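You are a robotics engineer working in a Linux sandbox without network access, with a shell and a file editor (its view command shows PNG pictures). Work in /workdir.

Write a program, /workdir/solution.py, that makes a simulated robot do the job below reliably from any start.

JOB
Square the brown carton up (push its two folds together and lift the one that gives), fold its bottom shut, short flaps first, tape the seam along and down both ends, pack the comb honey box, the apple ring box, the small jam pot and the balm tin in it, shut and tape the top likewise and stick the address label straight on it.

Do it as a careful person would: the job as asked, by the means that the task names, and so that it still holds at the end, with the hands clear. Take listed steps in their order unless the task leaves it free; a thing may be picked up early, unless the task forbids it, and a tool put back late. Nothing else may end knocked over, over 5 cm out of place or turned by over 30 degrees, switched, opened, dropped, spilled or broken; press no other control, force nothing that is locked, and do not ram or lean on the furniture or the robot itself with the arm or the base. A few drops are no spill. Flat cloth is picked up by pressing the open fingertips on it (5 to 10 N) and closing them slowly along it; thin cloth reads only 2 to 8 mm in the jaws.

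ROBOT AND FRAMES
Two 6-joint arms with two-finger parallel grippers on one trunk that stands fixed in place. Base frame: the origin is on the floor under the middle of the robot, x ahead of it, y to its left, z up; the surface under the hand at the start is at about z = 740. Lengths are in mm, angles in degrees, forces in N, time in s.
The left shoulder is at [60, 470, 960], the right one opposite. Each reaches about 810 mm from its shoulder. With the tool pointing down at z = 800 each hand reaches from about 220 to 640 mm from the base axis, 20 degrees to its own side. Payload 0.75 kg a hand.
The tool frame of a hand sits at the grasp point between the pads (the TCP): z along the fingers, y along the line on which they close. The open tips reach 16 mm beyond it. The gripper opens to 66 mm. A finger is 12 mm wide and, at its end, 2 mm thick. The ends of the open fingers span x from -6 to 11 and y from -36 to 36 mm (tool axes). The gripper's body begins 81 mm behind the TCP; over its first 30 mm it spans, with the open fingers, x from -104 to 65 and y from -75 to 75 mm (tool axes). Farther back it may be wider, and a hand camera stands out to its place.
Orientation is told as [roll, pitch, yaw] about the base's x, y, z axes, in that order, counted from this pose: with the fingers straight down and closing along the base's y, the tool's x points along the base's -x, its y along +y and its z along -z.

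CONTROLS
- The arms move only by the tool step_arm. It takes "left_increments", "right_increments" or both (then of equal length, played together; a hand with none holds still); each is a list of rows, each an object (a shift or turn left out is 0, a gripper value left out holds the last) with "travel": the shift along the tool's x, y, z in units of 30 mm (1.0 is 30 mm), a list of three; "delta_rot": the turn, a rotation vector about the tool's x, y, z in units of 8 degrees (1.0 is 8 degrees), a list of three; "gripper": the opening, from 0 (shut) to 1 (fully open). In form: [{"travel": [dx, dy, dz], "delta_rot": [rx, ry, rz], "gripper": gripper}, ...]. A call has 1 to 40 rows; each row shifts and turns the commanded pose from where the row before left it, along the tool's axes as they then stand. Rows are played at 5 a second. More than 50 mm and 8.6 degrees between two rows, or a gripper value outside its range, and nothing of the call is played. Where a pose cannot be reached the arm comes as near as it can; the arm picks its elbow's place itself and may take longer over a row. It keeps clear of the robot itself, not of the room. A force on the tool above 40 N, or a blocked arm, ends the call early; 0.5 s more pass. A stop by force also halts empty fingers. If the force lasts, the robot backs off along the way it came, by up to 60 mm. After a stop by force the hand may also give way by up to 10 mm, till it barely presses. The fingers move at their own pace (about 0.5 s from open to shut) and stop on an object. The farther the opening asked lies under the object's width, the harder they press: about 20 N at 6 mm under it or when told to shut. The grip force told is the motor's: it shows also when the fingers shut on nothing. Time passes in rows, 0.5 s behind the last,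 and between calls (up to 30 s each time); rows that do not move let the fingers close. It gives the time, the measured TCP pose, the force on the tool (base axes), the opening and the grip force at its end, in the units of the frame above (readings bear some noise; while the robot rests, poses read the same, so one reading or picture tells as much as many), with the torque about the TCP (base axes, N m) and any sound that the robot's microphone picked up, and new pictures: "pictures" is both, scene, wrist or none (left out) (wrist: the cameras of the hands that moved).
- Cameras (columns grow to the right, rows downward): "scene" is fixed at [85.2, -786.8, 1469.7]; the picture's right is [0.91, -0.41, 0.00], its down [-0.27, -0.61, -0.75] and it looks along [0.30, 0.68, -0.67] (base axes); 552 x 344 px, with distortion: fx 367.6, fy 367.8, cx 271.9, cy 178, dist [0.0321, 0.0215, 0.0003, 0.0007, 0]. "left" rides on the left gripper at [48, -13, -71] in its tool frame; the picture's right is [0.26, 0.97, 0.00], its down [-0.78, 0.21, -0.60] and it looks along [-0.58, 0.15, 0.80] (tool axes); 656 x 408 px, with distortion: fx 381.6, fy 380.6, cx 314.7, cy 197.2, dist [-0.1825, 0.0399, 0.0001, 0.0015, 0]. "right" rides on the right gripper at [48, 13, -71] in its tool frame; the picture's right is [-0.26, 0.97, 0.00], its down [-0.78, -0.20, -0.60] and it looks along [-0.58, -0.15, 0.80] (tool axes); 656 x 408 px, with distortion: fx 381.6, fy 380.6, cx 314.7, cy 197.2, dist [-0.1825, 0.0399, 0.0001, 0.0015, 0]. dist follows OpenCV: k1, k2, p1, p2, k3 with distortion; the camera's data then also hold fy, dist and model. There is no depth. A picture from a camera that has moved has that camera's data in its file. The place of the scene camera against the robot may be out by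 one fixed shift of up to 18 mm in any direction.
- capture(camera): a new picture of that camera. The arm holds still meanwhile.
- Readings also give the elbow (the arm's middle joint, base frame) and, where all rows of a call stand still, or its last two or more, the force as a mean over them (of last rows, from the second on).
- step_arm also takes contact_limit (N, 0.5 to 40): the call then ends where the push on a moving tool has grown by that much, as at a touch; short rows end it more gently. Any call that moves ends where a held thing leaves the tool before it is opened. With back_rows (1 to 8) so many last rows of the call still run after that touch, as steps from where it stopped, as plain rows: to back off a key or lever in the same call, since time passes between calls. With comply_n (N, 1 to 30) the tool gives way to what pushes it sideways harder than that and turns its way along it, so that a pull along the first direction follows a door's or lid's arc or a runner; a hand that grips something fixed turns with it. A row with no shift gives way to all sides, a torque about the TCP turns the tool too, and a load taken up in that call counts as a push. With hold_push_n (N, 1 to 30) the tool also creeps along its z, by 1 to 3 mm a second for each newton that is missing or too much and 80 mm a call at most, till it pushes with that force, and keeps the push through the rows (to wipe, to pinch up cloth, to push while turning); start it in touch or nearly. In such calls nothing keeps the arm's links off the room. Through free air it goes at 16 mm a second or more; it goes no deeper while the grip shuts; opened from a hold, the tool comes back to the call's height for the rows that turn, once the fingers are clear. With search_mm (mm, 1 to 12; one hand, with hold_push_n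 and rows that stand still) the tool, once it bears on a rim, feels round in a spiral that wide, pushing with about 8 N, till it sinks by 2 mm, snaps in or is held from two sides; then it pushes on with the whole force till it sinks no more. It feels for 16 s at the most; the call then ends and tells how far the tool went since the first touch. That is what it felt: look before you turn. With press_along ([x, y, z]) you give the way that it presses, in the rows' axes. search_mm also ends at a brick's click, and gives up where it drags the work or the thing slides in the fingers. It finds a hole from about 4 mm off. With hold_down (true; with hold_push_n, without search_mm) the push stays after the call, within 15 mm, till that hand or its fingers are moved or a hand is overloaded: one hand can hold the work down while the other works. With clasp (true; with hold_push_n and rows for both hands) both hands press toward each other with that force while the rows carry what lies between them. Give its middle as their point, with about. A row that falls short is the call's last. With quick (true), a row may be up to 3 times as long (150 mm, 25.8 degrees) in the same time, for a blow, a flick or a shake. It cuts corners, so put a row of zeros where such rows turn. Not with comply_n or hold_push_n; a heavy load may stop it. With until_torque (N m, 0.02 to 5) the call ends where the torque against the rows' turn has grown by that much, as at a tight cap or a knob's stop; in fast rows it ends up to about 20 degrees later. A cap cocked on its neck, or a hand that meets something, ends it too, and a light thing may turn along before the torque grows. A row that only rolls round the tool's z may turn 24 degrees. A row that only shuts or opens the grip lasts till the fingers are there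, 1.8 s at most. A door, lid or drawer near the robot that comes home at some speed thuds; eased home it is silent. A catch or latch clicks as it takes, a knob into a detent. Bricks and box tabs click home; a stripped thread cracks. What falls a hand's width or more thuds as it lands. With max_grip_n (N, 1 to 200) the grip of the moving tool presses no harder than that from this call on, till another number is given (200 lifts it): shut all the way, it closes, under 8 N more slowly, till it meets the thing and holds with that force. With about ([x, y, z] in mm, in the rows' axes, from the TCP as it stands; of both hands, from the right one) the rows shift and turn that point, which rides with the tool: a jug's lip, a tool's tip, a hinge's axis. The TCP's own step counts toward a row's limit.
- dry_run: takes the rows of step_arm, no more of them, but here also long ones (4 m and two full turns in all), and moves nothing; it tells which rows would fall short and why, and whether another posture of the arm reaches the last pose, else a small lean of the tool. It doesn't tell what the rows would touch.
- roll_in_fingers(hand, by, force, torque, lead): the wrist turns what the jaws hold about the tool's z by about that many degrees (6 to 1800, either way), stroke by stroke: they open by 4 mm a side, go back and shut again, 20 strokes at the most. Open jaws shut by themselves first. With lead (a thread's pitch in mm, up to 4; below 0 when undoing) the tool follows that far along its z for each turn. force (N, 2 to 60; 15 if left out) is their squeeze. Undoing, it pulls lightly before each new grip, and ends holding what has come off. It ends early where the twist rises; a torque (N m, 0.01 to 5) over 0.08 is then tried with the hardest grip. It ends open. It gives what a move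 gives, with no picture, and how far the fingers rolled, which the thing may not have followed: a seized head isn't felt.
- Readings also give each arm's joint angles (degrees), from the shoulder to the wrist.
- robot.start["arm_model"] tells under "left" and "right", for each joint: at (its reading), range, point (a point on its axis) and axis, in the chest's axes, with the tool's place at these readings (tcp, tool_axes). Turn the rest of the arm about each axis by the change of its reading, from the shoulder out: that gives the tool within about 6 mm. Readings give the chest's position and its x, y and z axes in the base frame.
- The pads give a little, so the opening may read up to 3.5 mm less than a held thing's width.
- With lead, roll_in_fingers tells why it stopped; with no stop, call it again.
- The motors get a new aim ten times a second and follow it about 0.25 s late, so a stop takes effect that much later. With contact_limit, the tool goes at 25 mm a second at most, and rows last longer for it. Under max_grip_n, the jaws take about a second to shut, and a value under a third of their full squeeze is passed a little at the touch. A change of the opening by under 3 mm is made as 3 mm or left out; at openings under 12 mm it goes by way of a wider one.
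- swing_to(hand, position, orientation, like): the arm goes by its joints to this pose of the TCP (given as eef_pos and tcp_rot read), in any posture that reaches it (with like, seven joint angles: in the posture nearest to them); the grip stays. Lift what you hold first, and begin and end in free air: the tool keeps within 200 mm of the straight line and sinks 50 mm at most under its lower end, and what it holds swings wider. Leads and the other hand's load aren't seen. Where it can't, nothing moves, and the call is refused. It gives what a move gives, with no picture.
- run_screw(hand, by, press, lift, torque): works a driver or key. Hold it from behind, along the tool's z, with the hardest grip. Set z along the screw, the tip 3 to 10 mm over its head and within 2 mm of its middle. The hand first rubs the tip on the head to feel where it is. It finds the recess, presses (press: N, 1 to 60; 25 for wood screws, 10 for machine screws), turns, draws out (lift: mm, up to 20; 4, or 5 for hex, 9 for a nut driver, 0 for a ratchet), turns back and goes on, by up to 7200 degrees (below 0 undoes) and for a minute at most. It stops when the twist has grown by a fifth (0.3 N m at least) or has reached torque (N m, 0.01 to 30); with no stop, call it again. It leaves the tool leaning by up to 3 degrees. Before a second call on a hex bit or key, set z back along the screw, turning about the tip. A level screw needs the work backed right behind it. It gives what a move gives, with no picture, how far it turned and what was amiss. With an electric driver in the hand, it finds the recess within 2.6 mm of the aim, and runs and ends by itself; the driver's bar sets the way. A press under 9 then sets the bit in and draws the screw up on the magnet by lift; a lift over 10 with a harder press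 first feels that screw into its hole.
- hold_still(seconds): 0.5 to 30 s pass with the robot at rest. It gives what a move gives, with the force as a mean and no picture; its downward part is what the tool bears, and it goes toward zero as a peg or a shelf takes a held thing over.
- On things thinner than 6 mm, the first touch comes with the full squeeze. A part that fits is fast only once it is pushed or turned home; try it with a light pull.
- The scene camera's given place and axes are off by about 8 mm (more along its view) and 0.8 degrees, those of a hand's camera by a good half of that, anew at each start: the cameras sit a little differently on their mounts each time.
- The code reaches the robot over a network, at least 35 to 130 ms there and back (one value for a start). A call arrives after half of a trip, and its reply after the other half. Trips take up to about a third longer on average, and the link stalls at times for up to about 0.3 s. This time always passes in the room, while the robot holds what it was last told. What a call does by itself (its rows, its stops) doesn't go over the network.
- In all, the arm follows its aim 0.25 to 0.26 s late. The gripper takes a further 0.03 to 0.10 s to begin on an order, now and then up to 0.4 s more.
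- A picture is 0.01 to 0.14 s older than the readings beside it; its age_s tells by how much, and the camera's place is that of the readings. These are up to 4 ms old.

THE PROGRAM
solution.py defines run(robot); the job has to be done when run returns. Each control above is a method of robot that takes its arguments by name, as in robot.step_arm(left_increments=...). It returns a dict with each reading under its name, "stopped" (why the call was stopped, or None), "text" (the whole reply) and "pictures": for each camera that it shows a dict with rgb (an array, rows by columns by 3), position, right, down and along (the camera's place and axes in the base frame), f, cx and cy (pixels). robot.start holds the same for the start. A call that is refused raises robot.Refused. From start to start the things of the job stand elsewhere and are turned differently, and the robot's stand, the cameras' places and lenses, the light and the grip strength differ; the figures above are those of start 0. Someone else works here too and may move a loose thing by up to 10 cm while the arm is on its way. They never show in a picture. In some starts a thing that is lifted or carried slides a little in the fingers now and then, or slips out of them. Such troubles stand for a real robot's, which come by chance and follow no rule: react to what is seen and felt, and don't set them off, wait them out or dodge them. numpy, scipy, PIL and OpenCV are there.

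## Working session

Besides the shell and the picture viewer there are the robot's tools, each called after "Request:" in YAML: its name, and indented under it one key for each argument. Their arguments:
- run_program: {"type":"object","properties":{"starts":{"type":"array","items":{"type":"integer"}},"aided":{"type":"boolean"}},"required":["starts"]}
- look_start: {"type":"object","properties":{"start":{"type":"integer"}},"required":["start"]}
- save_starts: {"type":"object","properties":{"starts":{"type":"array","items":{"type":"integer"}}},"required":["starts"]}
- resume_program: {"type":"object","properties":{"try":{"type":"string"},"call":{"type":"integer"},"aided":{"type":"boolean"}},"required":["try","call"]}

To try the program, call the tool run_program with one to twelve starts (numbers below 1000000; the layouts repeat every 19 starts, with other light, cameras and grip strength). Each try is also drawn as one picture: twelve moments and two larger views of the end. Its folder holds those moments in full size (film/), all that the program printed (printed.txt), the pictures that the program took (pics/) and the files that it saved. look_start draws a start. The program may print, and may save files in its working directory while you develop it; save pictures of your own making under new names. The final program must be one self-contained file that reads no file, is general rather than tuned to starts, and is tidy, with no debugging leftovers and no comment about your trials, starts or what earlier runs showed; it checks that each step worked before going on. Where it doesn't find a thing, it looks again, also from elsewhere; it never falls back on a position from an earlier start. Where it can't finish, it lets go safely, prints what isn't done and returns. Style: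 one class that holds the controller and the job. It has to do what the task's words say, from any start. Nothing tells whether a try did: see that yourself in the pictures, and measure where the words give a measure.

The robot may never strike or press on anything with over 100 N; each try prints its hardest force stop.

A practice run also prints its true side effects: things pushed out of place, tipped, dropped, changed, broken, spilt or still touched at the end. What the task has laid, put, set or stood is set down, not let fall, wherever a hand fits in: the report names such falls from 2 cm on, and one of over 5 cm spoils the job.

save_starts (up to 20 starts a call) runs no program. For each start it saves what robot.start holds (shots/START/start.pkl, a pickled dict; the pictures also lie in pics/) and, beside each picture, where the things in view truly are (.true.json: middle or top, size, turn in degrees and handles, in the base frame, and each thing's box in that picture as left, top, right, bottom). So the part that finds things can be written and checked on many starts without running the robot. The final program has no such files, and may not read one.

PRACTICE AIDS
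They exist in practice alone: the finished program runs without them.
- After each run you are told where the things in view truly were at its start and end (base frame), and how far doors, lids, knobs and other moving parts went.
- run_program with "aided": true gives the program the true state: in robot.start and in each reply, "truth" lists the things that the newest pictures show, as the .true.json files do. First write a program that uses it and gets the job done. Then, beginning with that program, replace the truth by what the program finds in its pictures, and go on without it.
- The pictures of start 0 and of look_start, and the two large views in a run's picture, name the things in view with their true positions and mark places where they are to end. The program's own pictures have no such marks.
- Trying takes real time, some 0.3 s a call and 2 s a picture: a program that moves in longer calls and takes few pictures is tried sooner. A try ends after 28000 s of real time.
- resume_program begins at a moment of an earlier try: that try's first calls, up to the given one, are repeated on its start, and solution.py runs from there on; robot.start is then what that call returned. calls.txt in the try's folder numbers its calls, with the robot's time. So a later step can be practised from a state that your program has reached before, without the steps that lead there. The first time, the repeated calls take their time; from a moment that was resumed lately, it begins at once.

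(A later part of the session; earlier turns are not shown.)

```bash
cd /workdir; cat src/e_room.py src/e_survey.py
```

```text
    # ---------------------------------------------------------------- keeping clear of things

    def arm_balls(self, hand, q, opening):
        """Balls (x, y, z, radius) that cover an arm: its fingers (the first eight), the rest of it, and its load."""
        position, axes = forward(hand, q)
        balls = [(3, side * (opening / 2 + out), z, radius) for side in (-1, 1)
                 for out, z, radius in ((2, 11, 7), (5, -8, 12), (11, -32, 19), (12, -60, 22))]
        balls = np.array(balls + GRIPPER_BALLS + self.load[hand], float)
        balls[:, :3] = position + balls[:, :3] @ axes.T
        forearm = np.linspace(position - 200 * axes[:, 2], elbow(hand, q), 6)[1:]
        return np.vstack([balls[:16], np.column_stack([forearm, np.full(5, 40.)]), balls[16:]])

    @staticmethod
    def boxes(solids):
        """Middles, axes and half sizes of boxes that are given by their corners."""
        solids = np.array(solids).reshape(-1, 8, 3)
        edges = (solids[:, [4, 2, 1]] - solids[:, :1]).transpose(0, 2, 1)
        sizes = np.linalg.norm(edges, axis=1)
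        return solids.mean(axis=1), edges / sizes[:, None], sizes / 2

    @staticmethod
    def gap(balls, boxes):
        """The least distance between balls and boxes."""
        middles, axes, halves = boxes
        over = np.abs((balls[None, :, :3] - middles[:, None]) @ axes) - halves[:, None]
        return (np.linalg.norm(np.maximum(over, 0), axis=2) + np.minimum(over.max(axis=2), 0) - balls[:, 3]).min(initial=np.inf)

    def obstacles(self, *leave_out):
        return self.boxes([solid for name, solids in self.things.items() if name not in leave_out for solid in solids])

    def clearance(self, name):
        """How far a thing is from the others."""
        own, others = self.things[name], [solid for other, solids in self.things.items() if other != name for solid in solids]
        return min(self.gap(np.pad(np.vstack(a), ((0, 0), (0, 1))), self.boxes(b)) for a, b in ((own, others), (others, own)))

    def room(self, q, balls, obstacles, other=None):
        """The least room, in mm or degrees, to the joints' ends, the robot's stand, the table, things and the other arm."""
        least = min(joint_margin(q) - 3, q[2] - 22, q[4] - 10, self.gap(balls, self.stand) - 38, self.gap(balls, obstacles),
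                    (balls[8:21, 2] - balls[8:21, 3]).min() - TABLE - 5)
        if other is not None:
            apart = np.linalg.norm(balls[:, None, :3] - other[None, :, :3], axis=2) - balls[:, 3:] - other[:, 3]
            least = min(least, apart[:21, :21].min() - 20, apart.min() - 10)
        return least

    def leeway(self, left=None, right=None, touch=()):
        """The least room along poses (position, axes[, opening]). The fingers and their load may touch the named things."""
        ways = {hand: way if isinstance(way, list) else [way] for hand, way in zip(HANDS, (left, right)) if way is not None}
        others, touched = self.obstacles(*touch), self.obstacles(*(set(self.things) - set(touch)))
        least, before = np.inf, {}
        for index in range(max(map(len, ways.values()))):
            other = None
            for hand, way in ways.items():
                position, axes, opening = (*way[min(index, len(way) - 1)], None)[:3]
                q = inverse(hand, position, axes)
                if q is None or np.abs(q - before.get(hand, q)).max() > 100:
                    return -1000. + index
                balls = self.arm_balls(hand, q, self.opening(hand) if opening is None else opening)
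                least = min(least, self.room(q, balls, others, other), self.gap(balls[8:21], touched))
                before[hand], other = q, balls
        return least

    def rehearse_rows(self, tracks):
        """Follow rows in thought alone, and note the least room that each arm has on them."""
        obstacles, least = self.obstacles(*self.rehearsal.touch), dict.fromkeys(tracks, np.inf)
        for step in list(zip(*tracks.values()))[::-2][::-1]:
            for hand, (q, opening) in zip(tracks, step):
                self.goal[hand] = q
                self.reading[hand + '_grip_width'] = self.opening(hand) if opening is None else opening
            joints = {hand: self.goal[hand] + self.offset[hand] for hand in HANDS}
            balls = {hand: self.arm_balls(hand, joints[hand], self.opening(hand)) for hand in HANDS}
            for hand in tracks:
                least[hand] = min(least[hand], self.room(joints[hand], balls[hand], obstacles, balls[HANDS[hand == 'left']]))
        self.rehearsal.rooms += least.values()
        return True

    def rehearse(self, action, style, touch):
        """Go through an action on a copy of the job that moves nothing. Gives how cramped it is and its least room."""
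        twin = copy.copy(self)
        twin.goal, twin.things, twin.places, twin.load, twin.reading = map(dict, (self.goal, self.things, self.places, self.load, self.reading))
        twin.rehearsal = SimpleNamespace(touch=touch, rooms=[])
        try:
            getattr(twin, action.__name__)(*style)
        except RuntimeError:
            return 1e9 - len(twin.rehearsal.rooms), -np.inf
        return np.exp(-np.maximum(twin.rehearsal.rooms, -40) / 3).sum(), min(twin.rehearsal.rooms)

    def best_style(self, action, *choices, touch=('carton',)):
        """The values that leave an action the most room, one from each list of choices; earlier ones are preferred."""
        known = {}

        def cost(picks):
            if picks not in known:
                known[picks] = self.rehearse(action, [row[pick] for row, pick in zip(choices, picks)], touch)
            return known[picks][0] + .02 * sum(picks)

        picks = (0,) * len(choices)
        for index in list(range(len(choices))) * 3:
            picks = min((picks[:index] + (pick,) + picks[index + 1:] for pick in range(len(choices[index]))), key=cost)
        return known[picks][1], [row[pick] for row, pick in zip(choices, picks)]

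    def perform(self, action, *choices, **options):
        """Do an action in the style that leaves it the most room."""
        room, style = self.best_style(action, *choices, **options)
        if room < -8:
            raise RuntimeError('there is no room to ' + action.__name__.replace('_', ' '))
        return action(*style)

    def travel(self, hand, position, axes, opening=None, **options):
        """Take an arm through free air to a pose, by the shortest of many ways that keeps clear of everything."""
        start, goal = self.goal[hand] + self.offset[hand], inverse(hand, position, axes)
        if joint_margin(goal) < 0:
            raise RuntimeError(f'the {hand} arm cannot reach {position.round()}')
        if self.rehearsal:
            return self.play({hand: [(goal - self.offset[hand], opening)]})
        width = max(self.opening(hand), opening or 0)
        partner = HANDS[hand == 'left']
        other = self.arm_balls(partner, self.goal[partner] + self.offset[partner], self.opening(partner))
        obstacles, legs = self.obstacles(), {}

        def room(q):
            balls = self.arm_balls(hand, q, width)
            return min(self.room(q, balls, obstacles, other), (balls[:, 2] - balls[:, 3]).min() - TABLE)

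        def leg(a, b):
            key = a.tobytes(), b.tobytes()
            if key not in legs:
                steps = np.linspace(a, b, int(np.abs((b - a) * JOINT_WEIGHT).max() / 2.5) + 3)
                legs[key] = min(room(q) - min(12, ends + 1.5 * min(np.abs(q - start).max(), np.abs(q - goal).max())) for q in steps)
            return legs[key]

        def detours(q):
            place, turned = forward(hand, q)
            home = unit((shoulder(hand) - place) * (1, 1, 0))
            shifts = [Z * 50, Z * 120, Z * 190, -60 * turned[:, 2], Z * 90 - 70 * turned[:, 2], Z * 70 + home * 90, Z * 150 + home * 130]
            return [[]] + [[q] for q in (inverse(hand, place + shift, turned) for shift in shifts) if joint_margin(q) > 3]

        ends = min(room(start), room(goal)) - 2
        ways = [[start, *first, *middle, *last, goal] for first in detours(start) for last in detours(goal)
                for middle in ([], [vec(*REST[hand])], [np.r_[REST[hand][:3], (start + goal)[3:] / 2]])]
        ways.sort(key=lambda way: np.abs(np.diff(way, axis=0) * JOINT_WEIGHT).sum() + 5 * len(way))
        for shortfall in (0, -6):
            for way in ways:
                if all(leg(a, b) >= shortfall for a, b in zip(way, way[1:])):
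                    return self.move_joints(**{hand: way[1:]}, opening=opening, **options)
        raise RuntimeError(f'the {hand} arm finds no free way to {position.round()}')

    def drag(self, name, spot, shift):
        """Slide a thing over the table with the finger ends pressed on a spot of its top. False if no hand has room to."""
        def way(swing, tilt):
            return [tip(spot + share * shift + up * Z, turn(Z, swing) @ frame(-Z, x=X) @ turn(Y, tilt), 16)
                    for share, up in ((0, 70), (0, 25), (0, 9), (0, -3), (1, -3), (1, 70))]

        own = self.things.pop(name)
        room, hand, poses = max(((min(15, self.leeway(**{hand: way(swing, tilt)})) - abs(tilt) / 3, hand, way(swing, tilt))
                                 for hand in HANDS[::-1] for swing in range(0, 360, 20) for tilt in (0, 9, -9)), key=lambda option: option[0])
        self.things[name] = own
        if room > 0:
            self.park(HANDS[hand == 'left'])
            self.travel(hand, *poses[0])
            self.move(**{hand: poses[1]}, rest=1)
            self.settle(hand)
            self.move(**{hand: poses[2]}, speed=30, rest=1)
            higher = (self.feel_down(hand)[0] - spot[2]) * Z
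            self.move(**{hand: [(position + higher, axes) for position, axes, _ in poses[3:5]]}, speed=35, rest=1)
            self.move(**{hand: poses[5]})
        return room > 0

    def park(self, *hands):
        for hand in hands:
            if np.abs(self.goal[hand] + self.offset[hand] - REST[hand]).max() > 3:
                self.travel(hand, *forward(hand, REST[hand]))

    # ---------------------------------------------------------------- finding things

    def survey(self):
        """Look at the table from many sides. Gives the shots."""
        shots = []
        for index, (left, right) in enumerate(zip(SURVEY['left'], SURVEY['right'])):
            scene = index in (1, 7)
            self.move_joints(left, right, opening=OPEN, rest=2, pictures='both' if scene else 'wrist')
            shots += [self.shot(name) for name in HANDS + ('scene',) * scene]
        return shots

    def surface(self, shots, colour, xs, ys, z):
        """A level grid's share of a colour, blended from the shots that face it best; nan where none sees it."""
        spots = np.stack(np.meshgrid(xs, ys, [z], indexing='ij'), axis=-1)[:, :, 0]
        total, weights = np.zeros((2, len(xs), len(ys)), np.float32)
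        for shot in shots:
            pixels, height = self.project(shot, spots), max(shot.eye[2] - z, 1)
            weight = self.sample(shot.seen, pixels) * (height ** 2 / ((spots - shot.eye) ** 2).sum(axis=2)) ** 3 * (300 / height) ** 2
            if weight.any():
                total += weight * COLOURS[colour](self.tones(shot, pixels))
                weights += weight
        return np.where(weights > 1e-3, total / np.maximum(weights, 1e-3), np.nan)

    def match(self, shots, zones, middle, reach, yaws, step):
        """Where a pattern fits best, seen from above: a score from 0 to 1, and x, y and yaw.

        Each zone of the pattern has a height, a colour, a box that it fills and a box that it leaves out.
        """
        half = int(max(np.hypot(*(np.abs(zone[2][:2]) + zone[2][2:4])) for zone in zones) / step) + 1
        xs, ys = (centre + step * np.arange(-int(far / step) - half, int(far / step) + half + 1) for centre, far in zip(middle, reach))
        views = [np.nan_to_num(self.surface(shots, colour, xs, ys, TABLE + height), nan=.25) for height, colour, _, _ in zones]
        cells = np.stack(np.meshgrid(*[np.arange(-half, half + 1.) * step] * 2, indexing='ij'), axis=-1)
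        best = -1., None
        for yaw in yaws:
            local, score = cells @ turn(Z, yaw)[:2, :2], 1.
            for view, (_, _, fills, spares) in zip(views, zones):
                mask = ramp(beyond(local, *fills), step / 2, -step / 2) * (ramp(beyond(local, *spares), -step / 2, step / 2) if spares else 1)
                score = score * np.maximum(cv2.matchTemplate(view, (mask / mask.sum()).astype(np.float32), cv2.TM_CCORR), .01)
            i, j = np.unravel_index(score.argmax(), score.shape)
            if score[i, j] > best[0]:
                best = float(score[i, j]), vec(xs[half + i], ys[half + j], yaw)
        return best[0] ** (1 / len(zones)), best[1]

    def sight(self, name, shots, near=None):
        """How surely a thing is seen, from 0 to 1, and its place (x, y, yaw): anywhere in its area or near a known place."""
        zones, yaws, area = PATTERNS[name]
        _, place = self.match(shots, zones, *(area if near is None else (near[:2], (125, 125))), range(*yaws, 8), 3.)
        return self.match(shots, zones, place[:2], (9, 9), place[2] + np.arange(-7, 7.1), 1.)

    def find(self, name, shots, near=None):
        """The place of a thing; None if it isn't seen."""
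        score, place = self.sight(name, shots, near)
        return place if score > .5 else None

    def find_table(self, shots):
        """The outline of the table's top."""
        share = self.surface(shots, 'table', np.arange(100, 1000, 5.), np.arange(-1000, 600, 5.), TABLE)
        patches = cv2.morphologyEx((np.nan_to_num(share) > .5).astype(np.uint8), cv2.MORPH_OPEN, np.ones((7, 7)))
        return cv2.convexHull((np.argwhere(patches) * 5 + (100, -1000)).astype(np.float32))

    def on_table(self, place):
        """How far a place is from the table's edge; below zero beyond it."""
        return cv2.pointPolygonTest(self.table, (float(place[0]), float(place[1])), True)

    @staticmethod
    def solids(name, place):
        """The boxes that a thing fills at a place."""
        if name in GOODS:
            length, width, height = GOODS[name]
            parts = [block((-length / 2, length / 2), (-width / 2, width / 2), (0, height))]
        elif name == 'tape gun':
            parts = [block((-17, 93), (-48, 63), (0, 60)), block((93, 154), (-63, 5), (0, 58)), block((-154, -17), (-30, -4), (0, 49))]
        elif name == 'label feeder':
            parts = [block((-33, 86), (-61, 61), (0, 76))]
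        else:
            parts = [vec(107, 0, 132) + block((-20, 0), (-215, 215), (-160, 165)) @ turn(Y, 33).T]
        return [vec(*place[:2], TABLE) + part @ turn(Z, place[2]).T for part in parts]

    def note(self, name, place):
        self.places[name] = vec(*place)
        self.things[name] = self.solids(name, place)

    def view(self, hand, target, heading, elevation, distance):
        """Take a hand's camera to where it sees a target from about this side and height. Gives its shots: one, or none."""
        here, partner, options = self.goal[hand] + self.offset[hand], HANDS[hand == 'left'], []
        other, obstacles = self.arm_balls(partner, self.goal[partner] + self.offset[partner], self.opening(partner)), self.obstacles()
        for swing, rise, far, roll in itertools.product((0, 25, -25, 50, -50), (0, 12, -12, 25), (1, .8, 1.2), range(0, 360, 30)):
            looking = turn(Z, heading + swing) @ turn(Y, -elevation - rise) @ frame(-X, x=Y)
            axes = looking @ turn(Z, roll) @ turn(X, -8) @ self.mount[hand][1].T
            q = inverse(hand, target - looking[:, 2] * distance * far - axes @ self.mount[hand][0], axes)
            if joint_margin(q) > 10:
                options.append((abs(swing) + 1.5 * abs(rise) + 90 * abs(far - 1) + .2 * np.abs((q - here) * JOINT_WEIGHT).sum(), tuple(q)))
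        roomy = (q for _, q in sorted(options) if self.room(vec(*q), self.arm_balls(hand, q, OPEN), obstacles, other) > 18)
        for q in itertools.islice(roomy, 4):
            try:
                self.travel(hand, *forward(hand, q), None if self.load[hand] else OPEN, rest=2, pictures='wrist')
                return [self.shot(hand)]
            except RuntimeError:
                continue
        return []

    def view_from_above(self, spot, heading=180):
        """A steep look at a spot on the table, with the free hand on its side."""
        hand = min(HANDS, key=lambda hand: np.linalg.norm(shoulder(hand)[:2] - spot[:2]) + 2000 * bool(self.load[hand]))
        return self.view(hand, vec(*spot[:2], TABLE + 40), heading, 68, 320)

    def search(self, name, shots=()):
        """Find and note a thing: in the given shots, else in new ones of its last place, else all over the table."""
        last, shots = self.places.get(name), list(shots)
        place = self.find(name, shots, last) if shots else None
        for heading in () if last is None else (180, 90, -90):
            if place is None:
                shots += self.view_from_above(last, heading)
                place = self.find(name, shots[-1:], last) if heading == 180 else self.find(name, shots, last)
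        for spot in itertools.product((350, 560), (300, 50, -200, -450, -700)):
            if place is None:
                place = self.find(name, self.view_from_above(spot) + self.look('scene'))
        if place is None:
            raise RuntimeError(f'the {name} is nowhere to be seen')
        self.renote(name, place)

    def renote(self, name, place):
        """Note a new sighting; a good that looks alike from several sides keeps the turn that is nearest to its last."""
        if name in GOODS and name in self.places:
            last = self.places[name][2]
            place[2] = last + (wrap(place[2] - last, 180) if GOODS[name][0] > GOODS[name][1] else 0)
        self.note(name, place)

    def still_there(self, name, hand):
        """Look at a thing just before taking it. False if it isn't where the hand was going."""
        last, shots = self.places[name], self.look(hand, *['scene'] * (name == 'label feeder'))
        score, place = self.sight(name, shots, last)
        if score <= .6:
            score, place = self.match(shots, PATTERNS[name][0], last[:2], (30, 30), last[2:], 2.)
        if score < .3 or np.linalg.norm(place[:2] - last[:2]) > (10 if score > .6 else 14):
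            self.shift(hand, 60 * Z)
            self.search(name)
            return False
        if score > .6:
            self.renote(name, place)
        return abs(wrap(self.places[name][2] - last[2])) < 8

    # ---------------------------------------------------------------- keeping track of the carton

    @staticmethod
    def shape(middle, axes, square, flaps):
        return SimpleNamespace(middle=middle, axes=axes, square=square, flaps=np.array(flaps, float))

    def lying(self, x, y, yaw, square):
        """The open carton lying on its front wall, whose middle is at x and y."""
        middle = vec(x, y, TABLE + 3.5) + turn(Z, yaw) @ vec(cos(square), 0, sin(square)) * WIDTH / 2
        return self.shape(middle, turn(Z, yaw), square, np.zeros((2, 4)))

    def changed(self, **changes):
        return self.shape(**{**vars(self.carton), **changes})

    def with_flaps(self, front, right, back, left):
        return self.changed(flaps=[(front, right, back, left), self.carton.flaps[1]])

    def note_carton(self, carton):
        self.carton = carton
        self.things['carton'] = self.carton_solids(**vars(carton))

    def carton_yaw(self):
        return np.degrees(np.arctan2(self.carton.axes[1, 0], self.carton.axes[0, 0]))

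    def rough_shift(self, shots, carton):
        """The shift and turn of a carton that put the most of it on card and the least on the bare table."""
        middle, spots = carton.middle, np.array(self.carton_solids(**vars(carton)))
        spots = np.vstack([.9 * spots + .1 * spots.mean(axis=1, keepdims=True), (spots + spots[:, [2, 3, 6, 7, 0, 1, 4, 5]]) / 2]).reshape(-1, 3)
        shifts = np.array(list(itertools.product(range(-120, 121, 12), range(-120, 121, 12), [0])))
        votes = [cv2.GaussianBlur(((card - 1.5 * table) * shot.seen).astype(np.float32), (0, 0), 3)
                 for shot in shots for card, table, _ in [self.card_on_table(shot)]]
        best = -np.inf, None
        for spin in range(-30, 31, 6):
            points = middle + (spots - middle) @ turn(Z, spin).T + shifts[:, None]
            score = sum(self.sample(vote, self.project(shot, points)).mean(axis=1) for shot, vote in zip(shots, votes))
            score = score - np.linalg.norm(shifts, axis=1) / 900 - abs(spin) / 300
            best = max(best, (score.max(), (*shifts[score.argmax(), :2], spin)), key=lambda option: option[0])
        return vec(*best[1])

    def fit_carton(self, shots, guess):
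        """Fit a guess of the carton to the shots: how many spots of its outline agree, how many are in view, and the carton."""
        def shape(numbers):
            height = TABLE + 3.5 + WIDTH / 2 * sin(numbers[3]) if guess.axes[2, 2] > .5 else guess.middle[2]
            return self.shape(vec(*numbers[:2], height), turn(Z, numbers[2]) @ guess.axes, numbers[3], numbers[4:].reshape(2, 4))

        shut = guess.flaps > 85
        start = np.r_[guess.middle[:2], 0, guess.square, guess.flaps.ravel()]
        spread = np.r_[30, 30, 10, .5 if shut.any() or guess.square < 5 else 12, np.where(shut, .5, [[14], [5]]).ravel()]
        numbers, agree, in_view = max((self.fit(shots, lambda numbers: self.carton_solids(**vars(shape(numbers))), start + np.pad(shift, (0, 9)),
                                                spread, self.card_on_anything, (28, 18, 10, 5, 3))
                                       for shift in (np.zeros(3), self.rough_shift(shots, guess))), key=lambda result: result[1])
        return agree, in_view, shape(np.r_[numbers[:4], np.where(shut.ravel(), 90, np.minimum(numbers[4:], 84))])

    def recognise(self, shots, enough, or_else=()):
        """Note how the shots show the carton: about as expected, or else. False if too little of its outline fits."""
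        agree, in_view, carton = max((self.fit_carton(shots, guess) for guess in (self.carton, *or_else)), key=lambda fit: fit[0])
        if agree > enough * max(in_view, 100):
            self.note_carton(carton)
        return self.carton is carton

    def locate(self, *hands, or_else=()):
        """Look at the carton with all cameras, those of these hands taken to a good view, and note how it is. Gives the shots."""
        shots = []
        for elevation, enough in ((52, .5), (72, .36)):
            for hand in hands:
                shots += self.view(hand, self.carton.middle + 20 * Z, 105 if hand == 'left' else -105, elevation, 430)
            shots += self.look('scene', *(hand for hand in HANDS if hand not in hands))
            if self.recognise(shots, enough, or_else):
                return shots
        raise RuntimeError('the carton is not as it should be')

    def carton_moved(self):
        """Look at the carton just before touching it. True if it isn't where the hands were going."""
        old = self.carton
        agree, in_view, new = self.fit_carton(self.look('scene', *HANDS), old)
        if agree > .4 * in_view and np.abs(np.array(self.carton_solids(**vars(new))) - self.things['carton'])[::3].max() < 8:
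            return False
        self.locate(*HANDS)
        return True
```

```bash
cd /workdir; cat src/f_open.py src/g_stand.py src/h_flaps.py src/m_job.py src/z_tail.py
```

```text
    # ---------------------------------------------------------------- opening the flat carton

    def open_carton(self, left_shift, left_spin, right_shift, right_spin, higher):
        """Push the two folds together, the left one held down, and lift the right one over in an arc.

        The folds only give when the fingertips' edges bear on the creases themselves, so the table's height is felt first.
        """
        along, across = self.carton.axes.T[:2]
        (x, y, _), first = self.carton.middle - along * WIDTH / 2 * cos(self.carton.square), self.carton.square
        table = [TABLE, TABLE]

        def at(side, out, up, slant=1.):
            shift, spin = (left_shift, left_spin) if side > 0 else (right_shift, right_spin)
            lean, opening = 5 + slant * (14.5 + abs(spin) / 4), 0 if spin else 30 - abs(shift) / 2
            axes = frame(along * side * sin(lean) - Z * cos(lean), x=along * side) @ turn(Z, spin)
            return tip(vec(x, y, table[side < 0] + up) + out * along + shift * across, axes, opening, (8, -2 * np.sign(spin), 17))

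        def arc(angle, gap=0):
            early = max(0, 1 - angle / 60)
            return (at(1, 3 * early - 119 - gap, 0),
                    at(-1, 120 + WIDTH * cos(angle) - 11 * early + gap, WIDTH * sin(angle) + (5 + higher) * early - 4, early))

        for hand, pose in zip(HANDS, (at(1, -134, 90), at(-1, 302, 90))):
            self.travel(hand, *pose)
        if not self.rehearsal and self.carton_moved():
            return
        self.move(at(1, -134, 28), at(-1, 302, 28), rest=1)
        self.settle(*HANDS)
        self.move(at(1, -134, 13), at(-1, 302, 13), speed=30, rest=1)
        table = [min(felt, TABLE + 2.5) for felt in self.feel_down(*HANDS)]
        self.move(at(1, -129, 2), arc(first, 22)[1], speed=30, rest=1)
        self.settle('right', tolerance=.7)
        if self.move(*arc(first), speed=20, rest=1) and self.move_both([arc(first + angle) for angle in (4, 10, 16, 23, 30)], speed=25):
            self.move_both([arc(angle) for angle in (45, 60, 75, 90, 100) if angle > first + 35], speed=40, rest=3)
        else:
            self.move_both([arc(first, 6), arc(first, 14)], speed=40)
        self.move((self.goal_pose('left')[0] + 30 * Z - 22 * along, None), (self.goal_pose('right')[0] + 50 * Z + 15 * along, None), speed=40)
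        self.move((self.goal_pose('left')[0] + 130 * Z - 40 * along, None), (self.goal_pose('right')[0] + 60 * Z + 30 * along, None))
        if not self.rehearsal:
            shapes = [self.lying(x, y, self.carton_yaw(), square) for square in (65, 30, 2)]
            self.note_carton(shapes[0])
            self.locate(*HANDS, or_else=shapes[1:])

    def make_room_to_open(self, choices):
        """Slide the flat carton to where both hands get at its folds well."""
        old, least = self.carton, min(8, self.clearance('carton') - 1)

        def rating(shift, *choices):
            for share in (1, .3, .65, 1):
                self.note_carton(self.shape(old.middle + share * shift, old.axes, old.square, old.flaps))
                if self.clearance('carton') < least or self.on_table(self.carton.middle) < 70:
                    return -np.inf
            return min(12, self.best_style(self.open_carton, *choices, [0])[0]) - np.linalg.norm(shift) / 30 - 1.5 * shift.any()

        shifts = sorted((vec(x, y, 0) for x in range(-120, 121, 30) for y in range(-90, 91, 30)),
                        key=lambda shift: -rating(shift, (0, -30), (0, 20), [0], [0]))
        shift = max([np.zeros(3)] + shifts[:6], key=lambda shift: rating(shift, *choices))
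        self.note_carton(old)
        if shift.any() and self.drag('carton', old.middle + 7.5 * Z, shift):
            self.note_carton(self.changed(middle=old.middle + shift))
            self.locate(*HANDS, or_else=[old])

    def open_up(self):
        choices = ((0, 15, -15, 30, -30), (0, 20, -20, 35, -35)) * 2

        def cramped(wanted):
            return self.carton.square < 10 and self.best_style(self.open_carton, *choices, [0])[0] < wanted

        for higher in (0, -2, 1.5, -3.5, 0, 3):
            if cramped(6):
                self.make_room_to_open(choices)
            if cramped(2):
                self.slide_gun(self.gun_place())
                self.make_room_to_open(choices)
            self.perform(self.open_carton, *choices, [higher])
            if self.carton.square > 45:
                return
        raise RuntimeError('the carton does not open')

    # ---------------------------------------------------------------- standing the carton up

    def deck(self, position, axes, opening=None):
        """A pose from the standing carton's frame: x to its right, y to its back, z up from the upper long creases."""
        turned = np.column_stack([self.carton.axes[:, 0], self.carton.axes[:, 2], Z])
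        return self.carton.middle + 51 * Z + turned @ position, turned @ axes, opening

    def stand_up(self):
        """Take the lying carton by its upper near flap and stand it on its far end, still holding that flap."""
        middle, axes, square = self.carton.middle, self.carton.axes, self.carton.square
        standing = turn(Z, WORK_YAW) @ turn(X, -90)
        slant = 85 * vec(cos(square), 0, sin(square))
        pinch = vec(0, -112, slant[2] + 2)
        foot = 53 if self.carton.flaps[1].min() > 80 else 136
        corners = np.vstack([block((-120, 120), (-136, foot), [0]) + side * (slant + 3 * Z) for side in (-1, 1)])
        end = vec(*WORK_PLACE, TABLE + foot) + standing @ (85 * Z - slant)

        def way(pitch, swing):
            grasp, tilted = frame(turn(Z, swing) @ Y, x=turn(Z, swing) @ X), axes @ turn(X, -pitch)
            poses = [(middle + axes @ pinch + 11 * Z - back * (tilted @ grasp)[:, 2], tilted @ grasp, OPEN) for back in (70, 0)]
            for share in np.linspace(0, 1, 7):
                turned, centre = blend(tilted, standing, share), middle + (end - middle) * share
                centre[2] = TABLE + 25 * np.sqrt(share) - (corners @ turned.T)[:, 2].min()
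                poses.append((centre + turned @ pinch, turned @ grasp, 0))
            return poses + [(end + standing @ pinch - 2 * Z, standing @ grasp, 0)]

        poses = way(*max(itertools.product((8, 15, 22, 27), (0, 15, 30, -15)),
                         key=lambda style: min(10, self.leeway(None, way(*style), ['carton'])) - max(0, style[0] - 22)))
        self.park('left')
        self.travel('right', *poses[0])
        self.move(right=poses[1], speed=70)
        self.move(right=[(*poses[1][:2], 30), (*poses[2][:2], 16)], speed=60)
        self.grip('right', 0)
        self.move(right=poses[3:-1], speed=90, spin=25)
        self.move(right=poses[-1], speed=35, rest=2)
        self.note_carton(self.changed(middle=end, axes=standing))

    def take_by_flap(self, side, tilt):
        """Pinch the standing carton's far or near flap from above."""
        def at(up):
            slant = vec(cos(self.carton.square), sin(self.carton.square), 0)
            return self.deck(side * 87 * slant + (61 + up) * Z, frame(-Z, x=X) @ turn(Y, tilt), OPEN)

        self.travel('right', *at(70))
        self.move(right=at(0), speed=70)
        self.grip('right', 0)

    def hold_upright(self, sides):
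        """True if the carton stands and the right hand holds it by a long flap on one of these sides."""
        before = self.carton
        if before.axes[2, 2] > .5:
            self.stand_up()
        else:
            self.perform(self.take_by_flap, sides, (0, 15, -15, 30, -30))
        if self.opening('right') > 1:
            return True
        self.release_flap(before, self.shape(np.r_[WORK_PLACE, before.middle[2]], before.axes, before.square, before.flaps))
        return False

    def release_flap(self, *or_else):
        self.grip('right', 40)
        position, axes = self.goal_pose('right')
        self.move(right=max(((position + 65 * Z + along * self.carton.axes[:, 0], axes) for along in (0, 30, 60, 90)),
                            key=lambda pose: min(8, self.leeway(right=pose, touch=['carton']))), speed=70)
        self.locate(*HANDS, or_else=or_else)

    def square_up(self):
        """While the right hand holds the back, push the front past square so that it springs back to square."""
        first = self.carton.square
        middle = self.carton.middle + 85 * self.carton.axes @ vec(cos(first), 0, sin(first) - 1)

        def push(square, off=0):
            return tip(middle + self.carton.axes @ vec(-124 - 150 * cos(square) - off, -14, 85 - 150 * sin(square)), pointing(-90, 25), 0)

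        self.travel('left', *push(first - 8, 25))
        self.move([push(square) for square in (80, 95, 110, 125)], speed=70, rest=5)
        self.move([push(square) for square in (110, 95, 88)] + [push(88, 30)], speed=60)
        self.shift('left', vec(0, 60, 60))
        self.note_carton(self.changed(middle=middle, square=90))

    def misplaced(self, slack):
        """How many times the slack, in mm and thirds of a degree, the standing carton is off its work place."""
        return max(np.linalg.norm(self.carton.middle[:2] - WORK_PLACE), 3 * abs(self.carton_yaw() - WORK_YAW)) / slack

    def straighten(self, *slacks):
        """Slide the carton, which the right hand holds by a flap, till it is within the slack of its work place."""
        for slack in slacks:
            self.locate('left')
            if self.misplaced(slack) < 1:
                break
            carton, (position, axes) = self.carton, self.goal_pose('right')
            middle, turned = vec(*WORK_PLACE, carton.middle[2]), turn(Z, WORK_YAW - self.carton_yaw())
            self.move(right=(middle + turned @ (position - carton.middle), turned @ axes), speed=30, spin=10, rest=2)
            self.note_carton(self.changed(middle=middle, axes=turned @ carton.axes))

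    def set_upright(self):
        """True once the open carton stands square on its work place."""
        lying, skewed = self.carton.axes[2, 2] > .5, self.carton.square < 78
        if lying or skewed or self.misplaced(17) > 1:
            if not self.hold_upright([1] if skewed else (-1, 1)):
                return False
            if skewed and not lying:
                self.straighten(45)
            if skewed:
                self.square_up()
            self.straighten(7, 11)
            self.release_flap()
        return self.carton.square >= 78 and self.misplaced(17) <= 1

    # ---------------------------------------------------------------- shutting the flaps

    @staticmethod
    def on_flap(heading, angle, out, along=0.):
        """A spot on the outside of the upper flap that folds toward heading, out from its crease, in the deck's frame."""
        reach, height = (87, 0) if heading % 180 else (122, -4)
        return turn(Z, heading) @ vec(out * sin(angle) - 2 * cos(angle) - reach, along, out * cos(angle) + 2 * sin(angle) + height)

    def crease_short_flaps(self, left_skew, right_skew):
        """Fold both short flaps in by pressing on their edges, which hardly shoves the carton."""
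        def both(angle, press):
            slope, overlap = (np.interp(angle, (20, 40, 55, 70, 100), row) for row in ((-16, 0, 15, 25, 33), (26, 24, 22, 20, 18)))
            return [self.deck(*ski(self.on_flap(heading, angle, FLAP, askew) - press * Z, turn(Z, heading) @ turn(Y, slope) @ Z, heading + askew, 40, overlap))
                    for heading, askew in ((0, left_skew), (180, right_skew))]

        for hand, pose in zip(HANDS, both(0, -35)):
            self.travel(hand, *pose)
        self.move(*both(0, -6))
        self.move_both([both(angle, press) for angle, press in ((0, 7), (8, 9), (16, 9), (25, 9), (40, 9), (55, 8), (70, 7), (82, 6), (94, 6))], speed=45)
        self.move_both([both(angle, -4) for angle in (80, 65, 50)] + [both(50, -70)], speed=90)
        self.note_carton(self.with_flaps(0, 47, 0, 47))

    def shut_flaps(self, left_skew, right_skew):
        """Hold both short flaps down, lever the front flap over them, fold the back flap, and keep the left hand on the seam."""
        def left(spot, press, pitch, opening=0, roll=0, skew=left_skew):
            return self.deck(*tip(spot - press * Z, pointing(skew, pitch, roll), opening, (8, 0, 17)))

        def corner(heading, angle, press, aside=0):
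            roll = np.interp(angle, (16, 40, 55), (20, 8, 0))
            spot = self.on_flap(heading + 90, angle, FLAP, 117) - turn(Z, heading) @ vec(0, aside, press)
            return self.deck(*ski(spot, turn(Z, heading) @ turn(X, roll) @ turn(Y, -5) @ Z, heading + (right_skew if heading else left_skew), 0, 58))

        def lever(spot, press, pitch=68, opening=OPEN):
            return self.deck(*tip(spot - press * Z, pointing(-90, pitch, 90), opening, (3, -opening / 2 - 1, 17)))

        def shorts(angle, press):
            return (left(self.on_flap(0, angle, np.interp(angle, (50, 90), (48, 31)), 30), press, 31, skew=max(left_skew, -12)),
                    lever(self.on_flap(180, angle, 62, 68), press))

        for hand, pose in zip(HANDS, shorts(45, -75)):
            self.travel(hand, *pose)
        self.move(*shorts(45, -5), speed=90)
        self.move_both([shorts(angle, press) for angle, press in ((60, 2), (75, 6), (90, 10))], speed=50)
        self.move(right=[lever(vec(60, -out, -2), 9, 68, opening) for out, opening in ((76, 56), (83, 46), (85, 38))], speed=25)
        self.move(right=[lever(vec(60, -85, -2), 9, pitch, opening) for pitch, opening in ((65, 30), (61, 22), (56, 14))], speed=25, spin=12)
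        self.move(right=lever(vec(60, -85, -2), 9, 38, 14), spin=15)
        self.move([left(vec(-88, 30, 0), -75, 25, skew=max(left_skew, -12)), corner(0, 44, -25)], speed=90)
        self.move([corner(0, 44, -3), corner(0, 44, 12)], speed=40)
        self.move(right=[lever(vec(60, -out, up), 0, pitch, 44) for out, up, pitch in ((70, 0, 40), (35, 22, 50), (-5, 55, 62), (-20, 95, 76))], speed=70)
        self.move([corner(0, 60, 14), corner(0, 75, 14), corner(0, 90, 14, 14)], speed=50)
        self.move(left(vec(-100, -50, 2), 22, 26, 0, 15), speed=50)
        self.note_carton(self.with_flaps(90, 90, 0, 90))
        self.travel('right', *corner(180, 0, -35))
        self.move(right=corner(180, 0, -6))
        self.move(right=[corner(180, angle, 15) for angle in (0, 8, 16, 25, 35, 45)], speed=45)
        self.move(right=[corner(180, 60, 13), corner(180, 75, 11), corner(180, 90, 10, 6)], speed=45)
        self.move([left(vec(-90, -14, 2), 12, 30, 0, 22), left(vec(-80, 0, 2), 14, 30, 28, 22), left(vec(-80, 0, 2), 32, 30, 28)], speed=40)
        self.shift('right', 90 * Z)
        self.shift('left', 90 * Z, speed=70)
        self.note_carton(self.with_flaps(*SPRUNG))

    def fold_flaps(self):
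        """True once the long flaps lie over the short ones. They spring half open again till they are taped."""
        self.insist(self.set_upright)
        if self.carton.flaps[0, 1::2].min() < 30:
            self.perform(self.crease_short_flaps, LEFT_SKEWS, RIGHT_SKEWS)
            self.locate(*HANDS)
        self.perform(self.shut_flaps, LEFT_SKEWS, RIGHT_SKEWS)
        self.locate(*HANDS, or_else=[self.with_flaps(front, 55, back, 55) for front, back in ((0, 0), (50, 0))])
        return self.carton.flaps[0].min() > 35

    # ---------------------------------------------------------------- the job

    @staticmethod
    def insist(step, *arguments):
        """Repeat a step till it has worked."""
        if not any(step(*arguments) for _ in range(4)):
            raise RuntimeError(step.__name__.replace('_', ' ') + ' keeps failing')

    def find_things(self):
        """True once the cameras are placed and all things are found."""
        for hand in HANDS:
            self.anchor(hand)
        shots = self.survey()
        flat = self.calibrate(shots)
        if flat is not None:
            self.note_carton(self.lying(*flat, 2))
            self.table = self.find_table(shots)
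            for name in reversed(PATTERNS):
                self.search(name, shots)
        return flat is not None

    def square_carton(self):
        self.insist(self.find_things)
        self.insist(self.lay_gun_ready)
        self.open_up()
        self.insist(self.set_upright)

    def shut_and_tape_bottom(self):
        self.close_end()

    def turn_carton_over(self):
        self.insist(self.lay_down)
        self.locate(*HANDS)
        self.insist(self.set_upright)

    def shut_and_tape_top(self):
        self.close_end()

    def put_gun_back(self):
        self.insist(self.slide_gun, self.gun_home)

    def label_carton(self):
        self.insist(self.stick_label)

    def let_go(self):
        """Set down what the hands hold and take them away from everything."""
        for hand in HANDS:
            held = next((name for name in self.places if name not in self.things), None) if self.load[hand] else None
            try:
                if held in GOODS:
                    self.set_down(hand, held, self.places[held], self.style)
                elif held:
                    self.put_gun_down()
                self.grip(hand, OPEN, max_grip_n=200)
                self.park(hand)
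            except (RuntimeError, self.robot.Refused) as trouble:
                print(f'The {hand} hand stays where it is: {trouble}')

    def run(self):
        steps = [self.square_carton, self.shut_and_tape_bottom, self.turn_carton_over, self.pack_goods,
                 self.shut_and_tape_top, self.put_gun_back, self.label_carton]
        try:
            while steps:
                steps[0]()
                steps.pop(0)
        except (RuntimeError, self.robot.Refused) as trouble:
            print(f'Stopped: {trouble}. Not done:', ', '.join(step.__name__.replace('_', ' ') for step in steps))
        self.let_go()


def run(robot):
    CartonJob(robot).run()
```

```bash
cd /workdir; cat src/i_tape.py src/j_turn.py
```

```text
    # ---------------------------------------------------------------- taping

    def gun_grasp(self, place, up, opening, axes=GUN_GRIP[1]):
        """The pose that takes the lying gun by its handle; by default so slanted that the gun's weight rests the handle on the hand."""
        return vec(*place[:2], TABLE + 29 + up) + turn(Z, place[2]) @ GUN_GRIP[0], turn(Z, place[2]) @ axes, opening

    def gun_room(self, place):
        """How well a place suits the gun between the seams: clear of the carton's work place, and easy to take it from."""
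        own = self.things.pop('tape gun')
        corners = np.column_stack([np.vstack(self.solids('tape gun', place)), np.zeros(24)])
        room = min(self.leeway(right=[self.gun_grasp(place, up, 50) for up in (110, 50, -5)]), self.gap(corners, self.obstacles()) - 10,
                   (-560 - place[1]) / 2, self.on_table(place) - 70)
        self.things['tape gun'] = own
        return room

    def grip_gun(self, axes):
        """True if the right hand has closed on the gun's handle."""
        self.travel('right', *self.gun_grasp(self.places['tape gun'], 90, 50, axes))
        if not self.still_there('tape gun', 'right'):
            return False
        place = self.places['tape gun']
        self.move(right=self.gun_grasp(place, 50, 50, axes), rest=1)
        self.settle('right')
        self.move(right=self.gun_grasp(place, 0, 50, axes), speed=60)
        self.grip('right', 0)
        if not 17 < self.opening('right') < 28:
            self.release_gun(place, axes)
            return False
        self.gun_home = place if self.gun_home is None else self.gun_home
        return True

    def release_gun(self, place, axes):
        self.move(right=self.gun_grasp(place, 0, 30, axes), speed=10)
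        self.grip('right', 50)
        self.move(right=self.gun_grasp(place, 90, 50, axes), speed=80)
        self.note('tape gun', place)

    def slide_gun(self, place):
        """Slide the gun over the table to a place. True once it lies there."""
        if np.abs(self.places['tape gun'] - place).max() > 12 and self.grip_gun(TOOL_DOWN):
            self.move(right=self.gun_grasp(place, 1, 0, TOOL_DOWN), speed=45, spin=10, rest=1)
            self.release_gun(place, TOOL_DOWN)
            self.search('tape gun')
        return np.abs(self.places['tape gun'] - place).max() <= 12

    def gun_place(self):
        """A near place that suits the gun and, while the carton is flat, is out of the way of the hand that opens it."""
        hand = np.array([(*(self.carton.middle + out * self.carton.axes[:, 0] + up * Z), 30) for out, up in ((235, 30), (285, 70), (335, 85))])

        def rating(place):
            in_the_way = np.clip(12 - self.gap(hand, self.boxes(self.solids('tape gun', place))), 0, 30) / 3 * (self.carton.square < 10)
            room = self.gun_room(place)
            return min(room, 16, 5 * room - 24) - in_the_way - np.linalg.norm(place - self.places['tape gun']) / 50

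        return max((vec(*place) for place in itertools.product(range(380, 481, 25), range(-610, -686, -25), (5, 15))), key=rating)

    def lay_gun_ready(self):
        """True once the gun lies where it suits."""
        if self.gun_room(self.places['tape gun']) < 7:
            self.slide_gun(self.gun_place())
        return self.gun_room(self.places['tape gun']) > 3

    def take_gun(self):
        """True if the right hand has lifted the gun."""
        self.search('tape gun')
        if self.gun_room(self.places['tape gun']) < 1:
            self.lay_gun_ready()
        if not self.grip_gun(GUN_GRIP[1]):
            return False
        self.things.pop('tape gun')
        self.in_hand = GUN_GRIP
        self.load['right'] = [(*(vec(*ball[:3]) - GUN_GRIP[0]) @ GUN_GRIP[1], ball[3]) for ball in GUN_BALLS]
        self.move(right=self.gun_grasp(self.places['tape gun'], 110, 0), speed=80)
        return self.keeps('right', 'tape gun')

    def roller(self, along, up, lean, across=0):
        """The pose that holds the gun upright over the seam, with its handle leaning to the left and its roller at this spot."""
        axes = turn(Y, -lean) @ frame(-Y, x=-Z)
        return self.deck(vec(along, across, up) + axes @ (self.in_hand[0] - ROLLER), axes @ self.in_hand[1], 0)

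    def tape_on_anything(self, shot):
        warm = self.tones(shot).warm
        return warm > .37, warm < .33, 200 * warm

    def fit_gun(self, shots):
        """How the hand holds the gun, going by the outline of its tape; None if that isn't seen."""
        position, axes = self.pose('right')

        def grip(numbers):
            return self.in_hand[0] + numbers[:3], turn(numbers[3:], 1) @ self.in_hand[1]

        def build(numbers):
            return [position + (solid - grip(numbers)[0]) @ grip(numbers)[1] @ axes.T for solid in GUN_TAPE]

        numbers, agree, in_view = self.fit(shots, build, np.zeros(6), (5, 3, 5, 1.5, 3, 1.5), self.tape_on_anything, (36, 24, 14, 8, 5, 3), 5.)
        return grip(numbers) if agree > max(20, .3 * in_view) else None

    def aim_gun(self):
        """Hold the gun over the seam, and see both how the carton stands and how the gun hangs. True if that has worked."""
        if not self.in_hand and not self.take_gun():
            return False
        self.travel('right', *self.roller(60, 100, 15), rest=2)
        if not self.keeps('right', 'tape gun'):
            return False
        shots = []
        for elevation in (34, 20, 50):
            shots += self.view('left', self.deck(vec(40, 0, 80), Z)[0], self.carton_yaw() + 180, elevation, 380) + self.look('scene')
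            grip = self.recognise(shots, .45, [self.with_flaps(*flaps) for flaps in (SPRUNG, SHUT)]) and self.fit_gun(shots)
            if grip:
                self.in_hand = grip
                return True
        self.put_gun_down()
        self.locate(*HANDS)
        return False

    def put_gun_down(self):
        place = self.places['tape gun']
        self.park('left')
        self.travel('right', *self.gun_grasp(place, 90, 0))
        if self.keeps('right', 'tape gun'):
            self.move(right=self.gun_grasp(place, 25, 0), rest=1)
            self.settle('right')
            self.move(right=self.gun_grasp(place, -5, 0), speed=30)
            self.in_hand, self.load['right'] = None, []
            self.release_gun(place, GUN_GRIP[1])

    def hold_seam(self, skew):
        """Press both long flaps shut with the left hand, a finger on each."""
        def at(press):
            return self.deck(*tip(vec(-80, 0, 2 - press), pointing(skew, 30), 50, (8, 0, 17)))

        self.travel('left', *at(-80))
        self.move(at(-55))
        self.move(at(32), speed=45)
        self.note_carton(self.with_flaps(*SHUT))

    def roll(self, *spots, **options):
        """Take the roller through spots. Gives what is heard: a rip for each stretch of tape that runs off, a snap where it parts."""
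        self.sounds = []
        self.move(right=[self.roller(*spot) for spot in spots], **options)
        return self.sounds

    def start_tape(self, lean):
        """Roll the tape up the right wall and along the seam as far as the left hand. True if it is heard to run off."""
        self.travel('right', *self.roller(165, 45, lean + 12))
        self.roll((152, -31, lean), rest=1)
        self.settle('right')
        self.roll((110, -31, lean), (112, -6, lean), (110, -33, lean), speed=30)
        self.roll((113, -6, lean), speed=30)
        heard = self.roll((140, -2, lean + 1), (138, 18, lean + 4), (124, 26, lean + 5), (110, 22, lean + 5),
                          (110, 2, lean + 3, PRESS_SWAY), (0, 2, 15, PRESS_SWAY), speed=40)
        self.shift('left', 60 * Z)
        if self.rehearsal or len(heard) > 1 and 'snap' not in heard:
            return True
        self.roll((10, 60, 15), (60, 150, 15), speed=60)
        self.shift('left', 60 * Z)
        self.note_carton(self.with_flaps(*SPRUNG))
        return False

    def holds(self):
        """The roomiest poses in which the left hand can press on the far long flap while the gun goes by.

        The jaws stay about level, since a fingertip that lies on its side digs into the card.
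        """
        poses = [self.deck(*tip(vec(along, 68, 2), pointing(heading, pitch, flip + roll), 0, (3 + 5 * cos(flip), 0, 17))) for along in (-70, -45, -20, 5)
                 for heading in range(-70, 1, 10) for pitch in (20, 28, 36, 45) for flip in (0, 180) for roll in (0, -25, 25)]
        guns = [self.roller(*spot) for spot in ((-60, 2, 18), (-112, 4, 28), (-142, 18, 40), (-148, -34, 47))]
        return sorted(poses, key=lambda pose: -self.leeway([(pose[0] + up * Z, *pose[1:]) for up in (35, -20)], guns, ['carton']))[:10]

    def end_tape(self, hold, lean):
        """With the left hand pressing the carton down, roll on and down the left wall, where the blade parts the tape."""
        self.travel('left', hold[0] + 35 * Z, *hold[1:])
        self.shift('left', -55 * Z, speed=40)
        self.roll((-60, 2, 18, PRESS_SWAY), (-112, 4, 28, PRESS_SWAY), (-122, 22, 34), (-142, 18, 40), (-150, -6, lean), speed=40)
        self.roll((-113, -6, lean), speed=30)
        if 'snap' not in self.roll((-113, -31, lean), speed=30):
            self.roll((-110, -2, lean), (-110, -31, lean), speed=30)
        self.roll((-148, -28, lean), (-148, -5, 42), (-142, 30, 32), (-110, 110, 15), speed=60)
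        self.roll((80, 130, 15))
        self.shift('left', 70 * Z - 25 * hold[1][:, 2], speed=50)

    def tape_signs(self, shots):
        """How much more orange than the card beside it each stretch of the seam and of its two legs looks at best; nan if unseen."""
        stretches = [(vec(along, 0, 2), Z) for along in range(-110, 111, 20)]
        stretches += [(vec(124 * side, 0, up), side * X) for side in (-1, 1) for up in (-10, -27)]
        signs = np.full(len(stretches), np.nan)
        for shot, (index, (spot, normal)) in itertools.product(shots, enumerate(stretches)):
            points = np.array([[self.deck(spot + side * across * Y, normal)[0] for across in (7, 10, 13, 36, 39, 42)] for side in (-1, 1)])
            pixels = self.project(shot, points)
            if unit(shot.eye - points[0, 0]) @ self.deck(spot, normal)[1] > .25 and self.sample(shot.seen, pixels).min() > .99:
                warm = self.tones(shot, pixels).warm
                signs[index] = np.fmax(signs[index], warm[:, :3].mean() - warm[:, 3:].mean())
        return signs

    def run_tape(self):
        """True if the gun has laid its tape from end to end."""
        self.insist(self.aim_gun)
        self.perform(self.hold_seam, LEFT_SKEWS)
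        if not self.perform(self.start_tape, (12, 16, 8, 4)):
            return False
        self.perform(self.end_tape, self.holds(), (47, 44, 50))
        self.put_gun_down()
        return True

    def bare_stretches(self):
        """Look at the seam and at both end walls. Gives, for each stretch that should be taped, whether it is seen to be bare."""
        shots = self.locate(*HANDS, or_else=[self.with_flaps(*SPRUNG)])
        for hand, side in zip(HANDS, (-1, 1)):
            shots += self.view(hand, self.deck(vec(124 * side, 0, -20), Z)[0], self.carton_yaw() + 90 - 90 * side, 25, 300)
        return (self.tape_signs(shots) < .05) | (self.carton.flaps[0].min() < 75)

    def close_end(self):
        """Shut the upper end of the standing carton and tape it."""
        self.insist(self.fold_flaps)
        for _ in range(3):
            self.insist(self.run_tape)
            bare = self.bare_stretches()
            if not bare.any():
                return
        if bare[:-4].any():
            raise RuntimeError('the tape does not stick')
        print('The tape may not reach down both ends.')

    # ---------------------------------------------------------------- turning the carton over

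    def plan_lay_down(self, place):
        """The roomiest way to clasp the end walls and lay the carton on its back: room, place and each hand's poses.

        The hands stay about square to the walls, since only the fingers' very ends grip card.
        """
        start, end, first_yaw = self.carton.middle, vec(*place, TABLE + 89), self.carton_yaw()

        def clasp(side, roll, hinge, near, angle, gap=-10, up=0):
            share = angle / 90
            turned = turn(Z, first_yaw + (LYING_YAW - first_yaw) * share) @ turn(X, -angle)
            middle = start + (end - start) * share + Z * (up + 50 * sin(2 * angle))
            return tip(middle + turned @ vec(side * (124 + gap), -near, 10), turned @ frame(-side * X, x=Z) @ turn(Z, roll) @ turn(Y, hinge), 56)

        def way(hand, *style):
            poses = ([clasp(*style, 0, 28), clasp(*style, 0, 8), clasp(*style, 0)] + [clasp(*style, angle, up=25) for angle in range(0, 91, 15)]
                     + [clasp(*style, 90, up=2), clasp(*style, 90, 10), clasp(*style, 90, 30, 15)])
            return self.leeway(**{hand: poses}), poses

        carton = self.things.pop('carton')
        ways = [max((way(hand, side, roll, hinge, near) for roll in range(0, 360, 15) for hinge in (0, -5) for near in (42, 30)), key=lambda way: way[0])
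                for hand, side in zip(HANDS, (-1, 1))]
        self.things['carton'] = carton
        return min(ways[0][0], ways[1][0]), end, ways[0][1], ways[1][1]

    def nudge(self, heading, pitch):
        """Turn the carton a little to face the robot, by a push on the left end of its near wall."""
        def at(out):
            return self.deck(*tip(vec(-105, -89 - out, -60), pointing(heading, pitch), 0))

        self.travel('left', *at(25))
        self.move([at(-22), at(25)], speed=30)
        self.note_carton(self.changed(middle=self.carton.middle + 12 * self.carton.axes[:, 2], axes=turn(Z, -5) @ self.carton.axes))

    def lay_down(self):
        """Lay the carton on its back, open end to the robot. False if it had to be turned first."""
        plans = []
        for place in LYING_PLACES:
            plans.append(self.plan_lay_down(place))
            if plans[-1][0] > 6:
                break
        room, end, left, right = max(plans, key=lambda plan: plan[0])
        if room < 3 and self.carton_yaw() > -76:
            self.perform(self.nudge, (30, 20, 10, 40, 0), (45, 30, 60))
            self.locate(*HANDS)
            return False
        if room < -5:
            raise RuntimeError('there is no room to lay the carton down')
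        self.travel('left', *left[0])
        self.travel('right', *right[0])
        self.move(left[1], right[1], speed=60, rest=1)
        self.settle(*HANDS)
        self.move(left[2], right[2], speed=25, rest=1)
        self.move(left[3:-3], right[3:-3], speed=70, spin=24)
        self.move(left[-3], right[-3], speed=30, rest=1)
        self.move(left[-2:], right[-2:], speed=40)
        self.note_carton(self.shape(end, turn(Z, LYING_YAW), 90, [[0] * 4, [90] * 4]))
        return True
```

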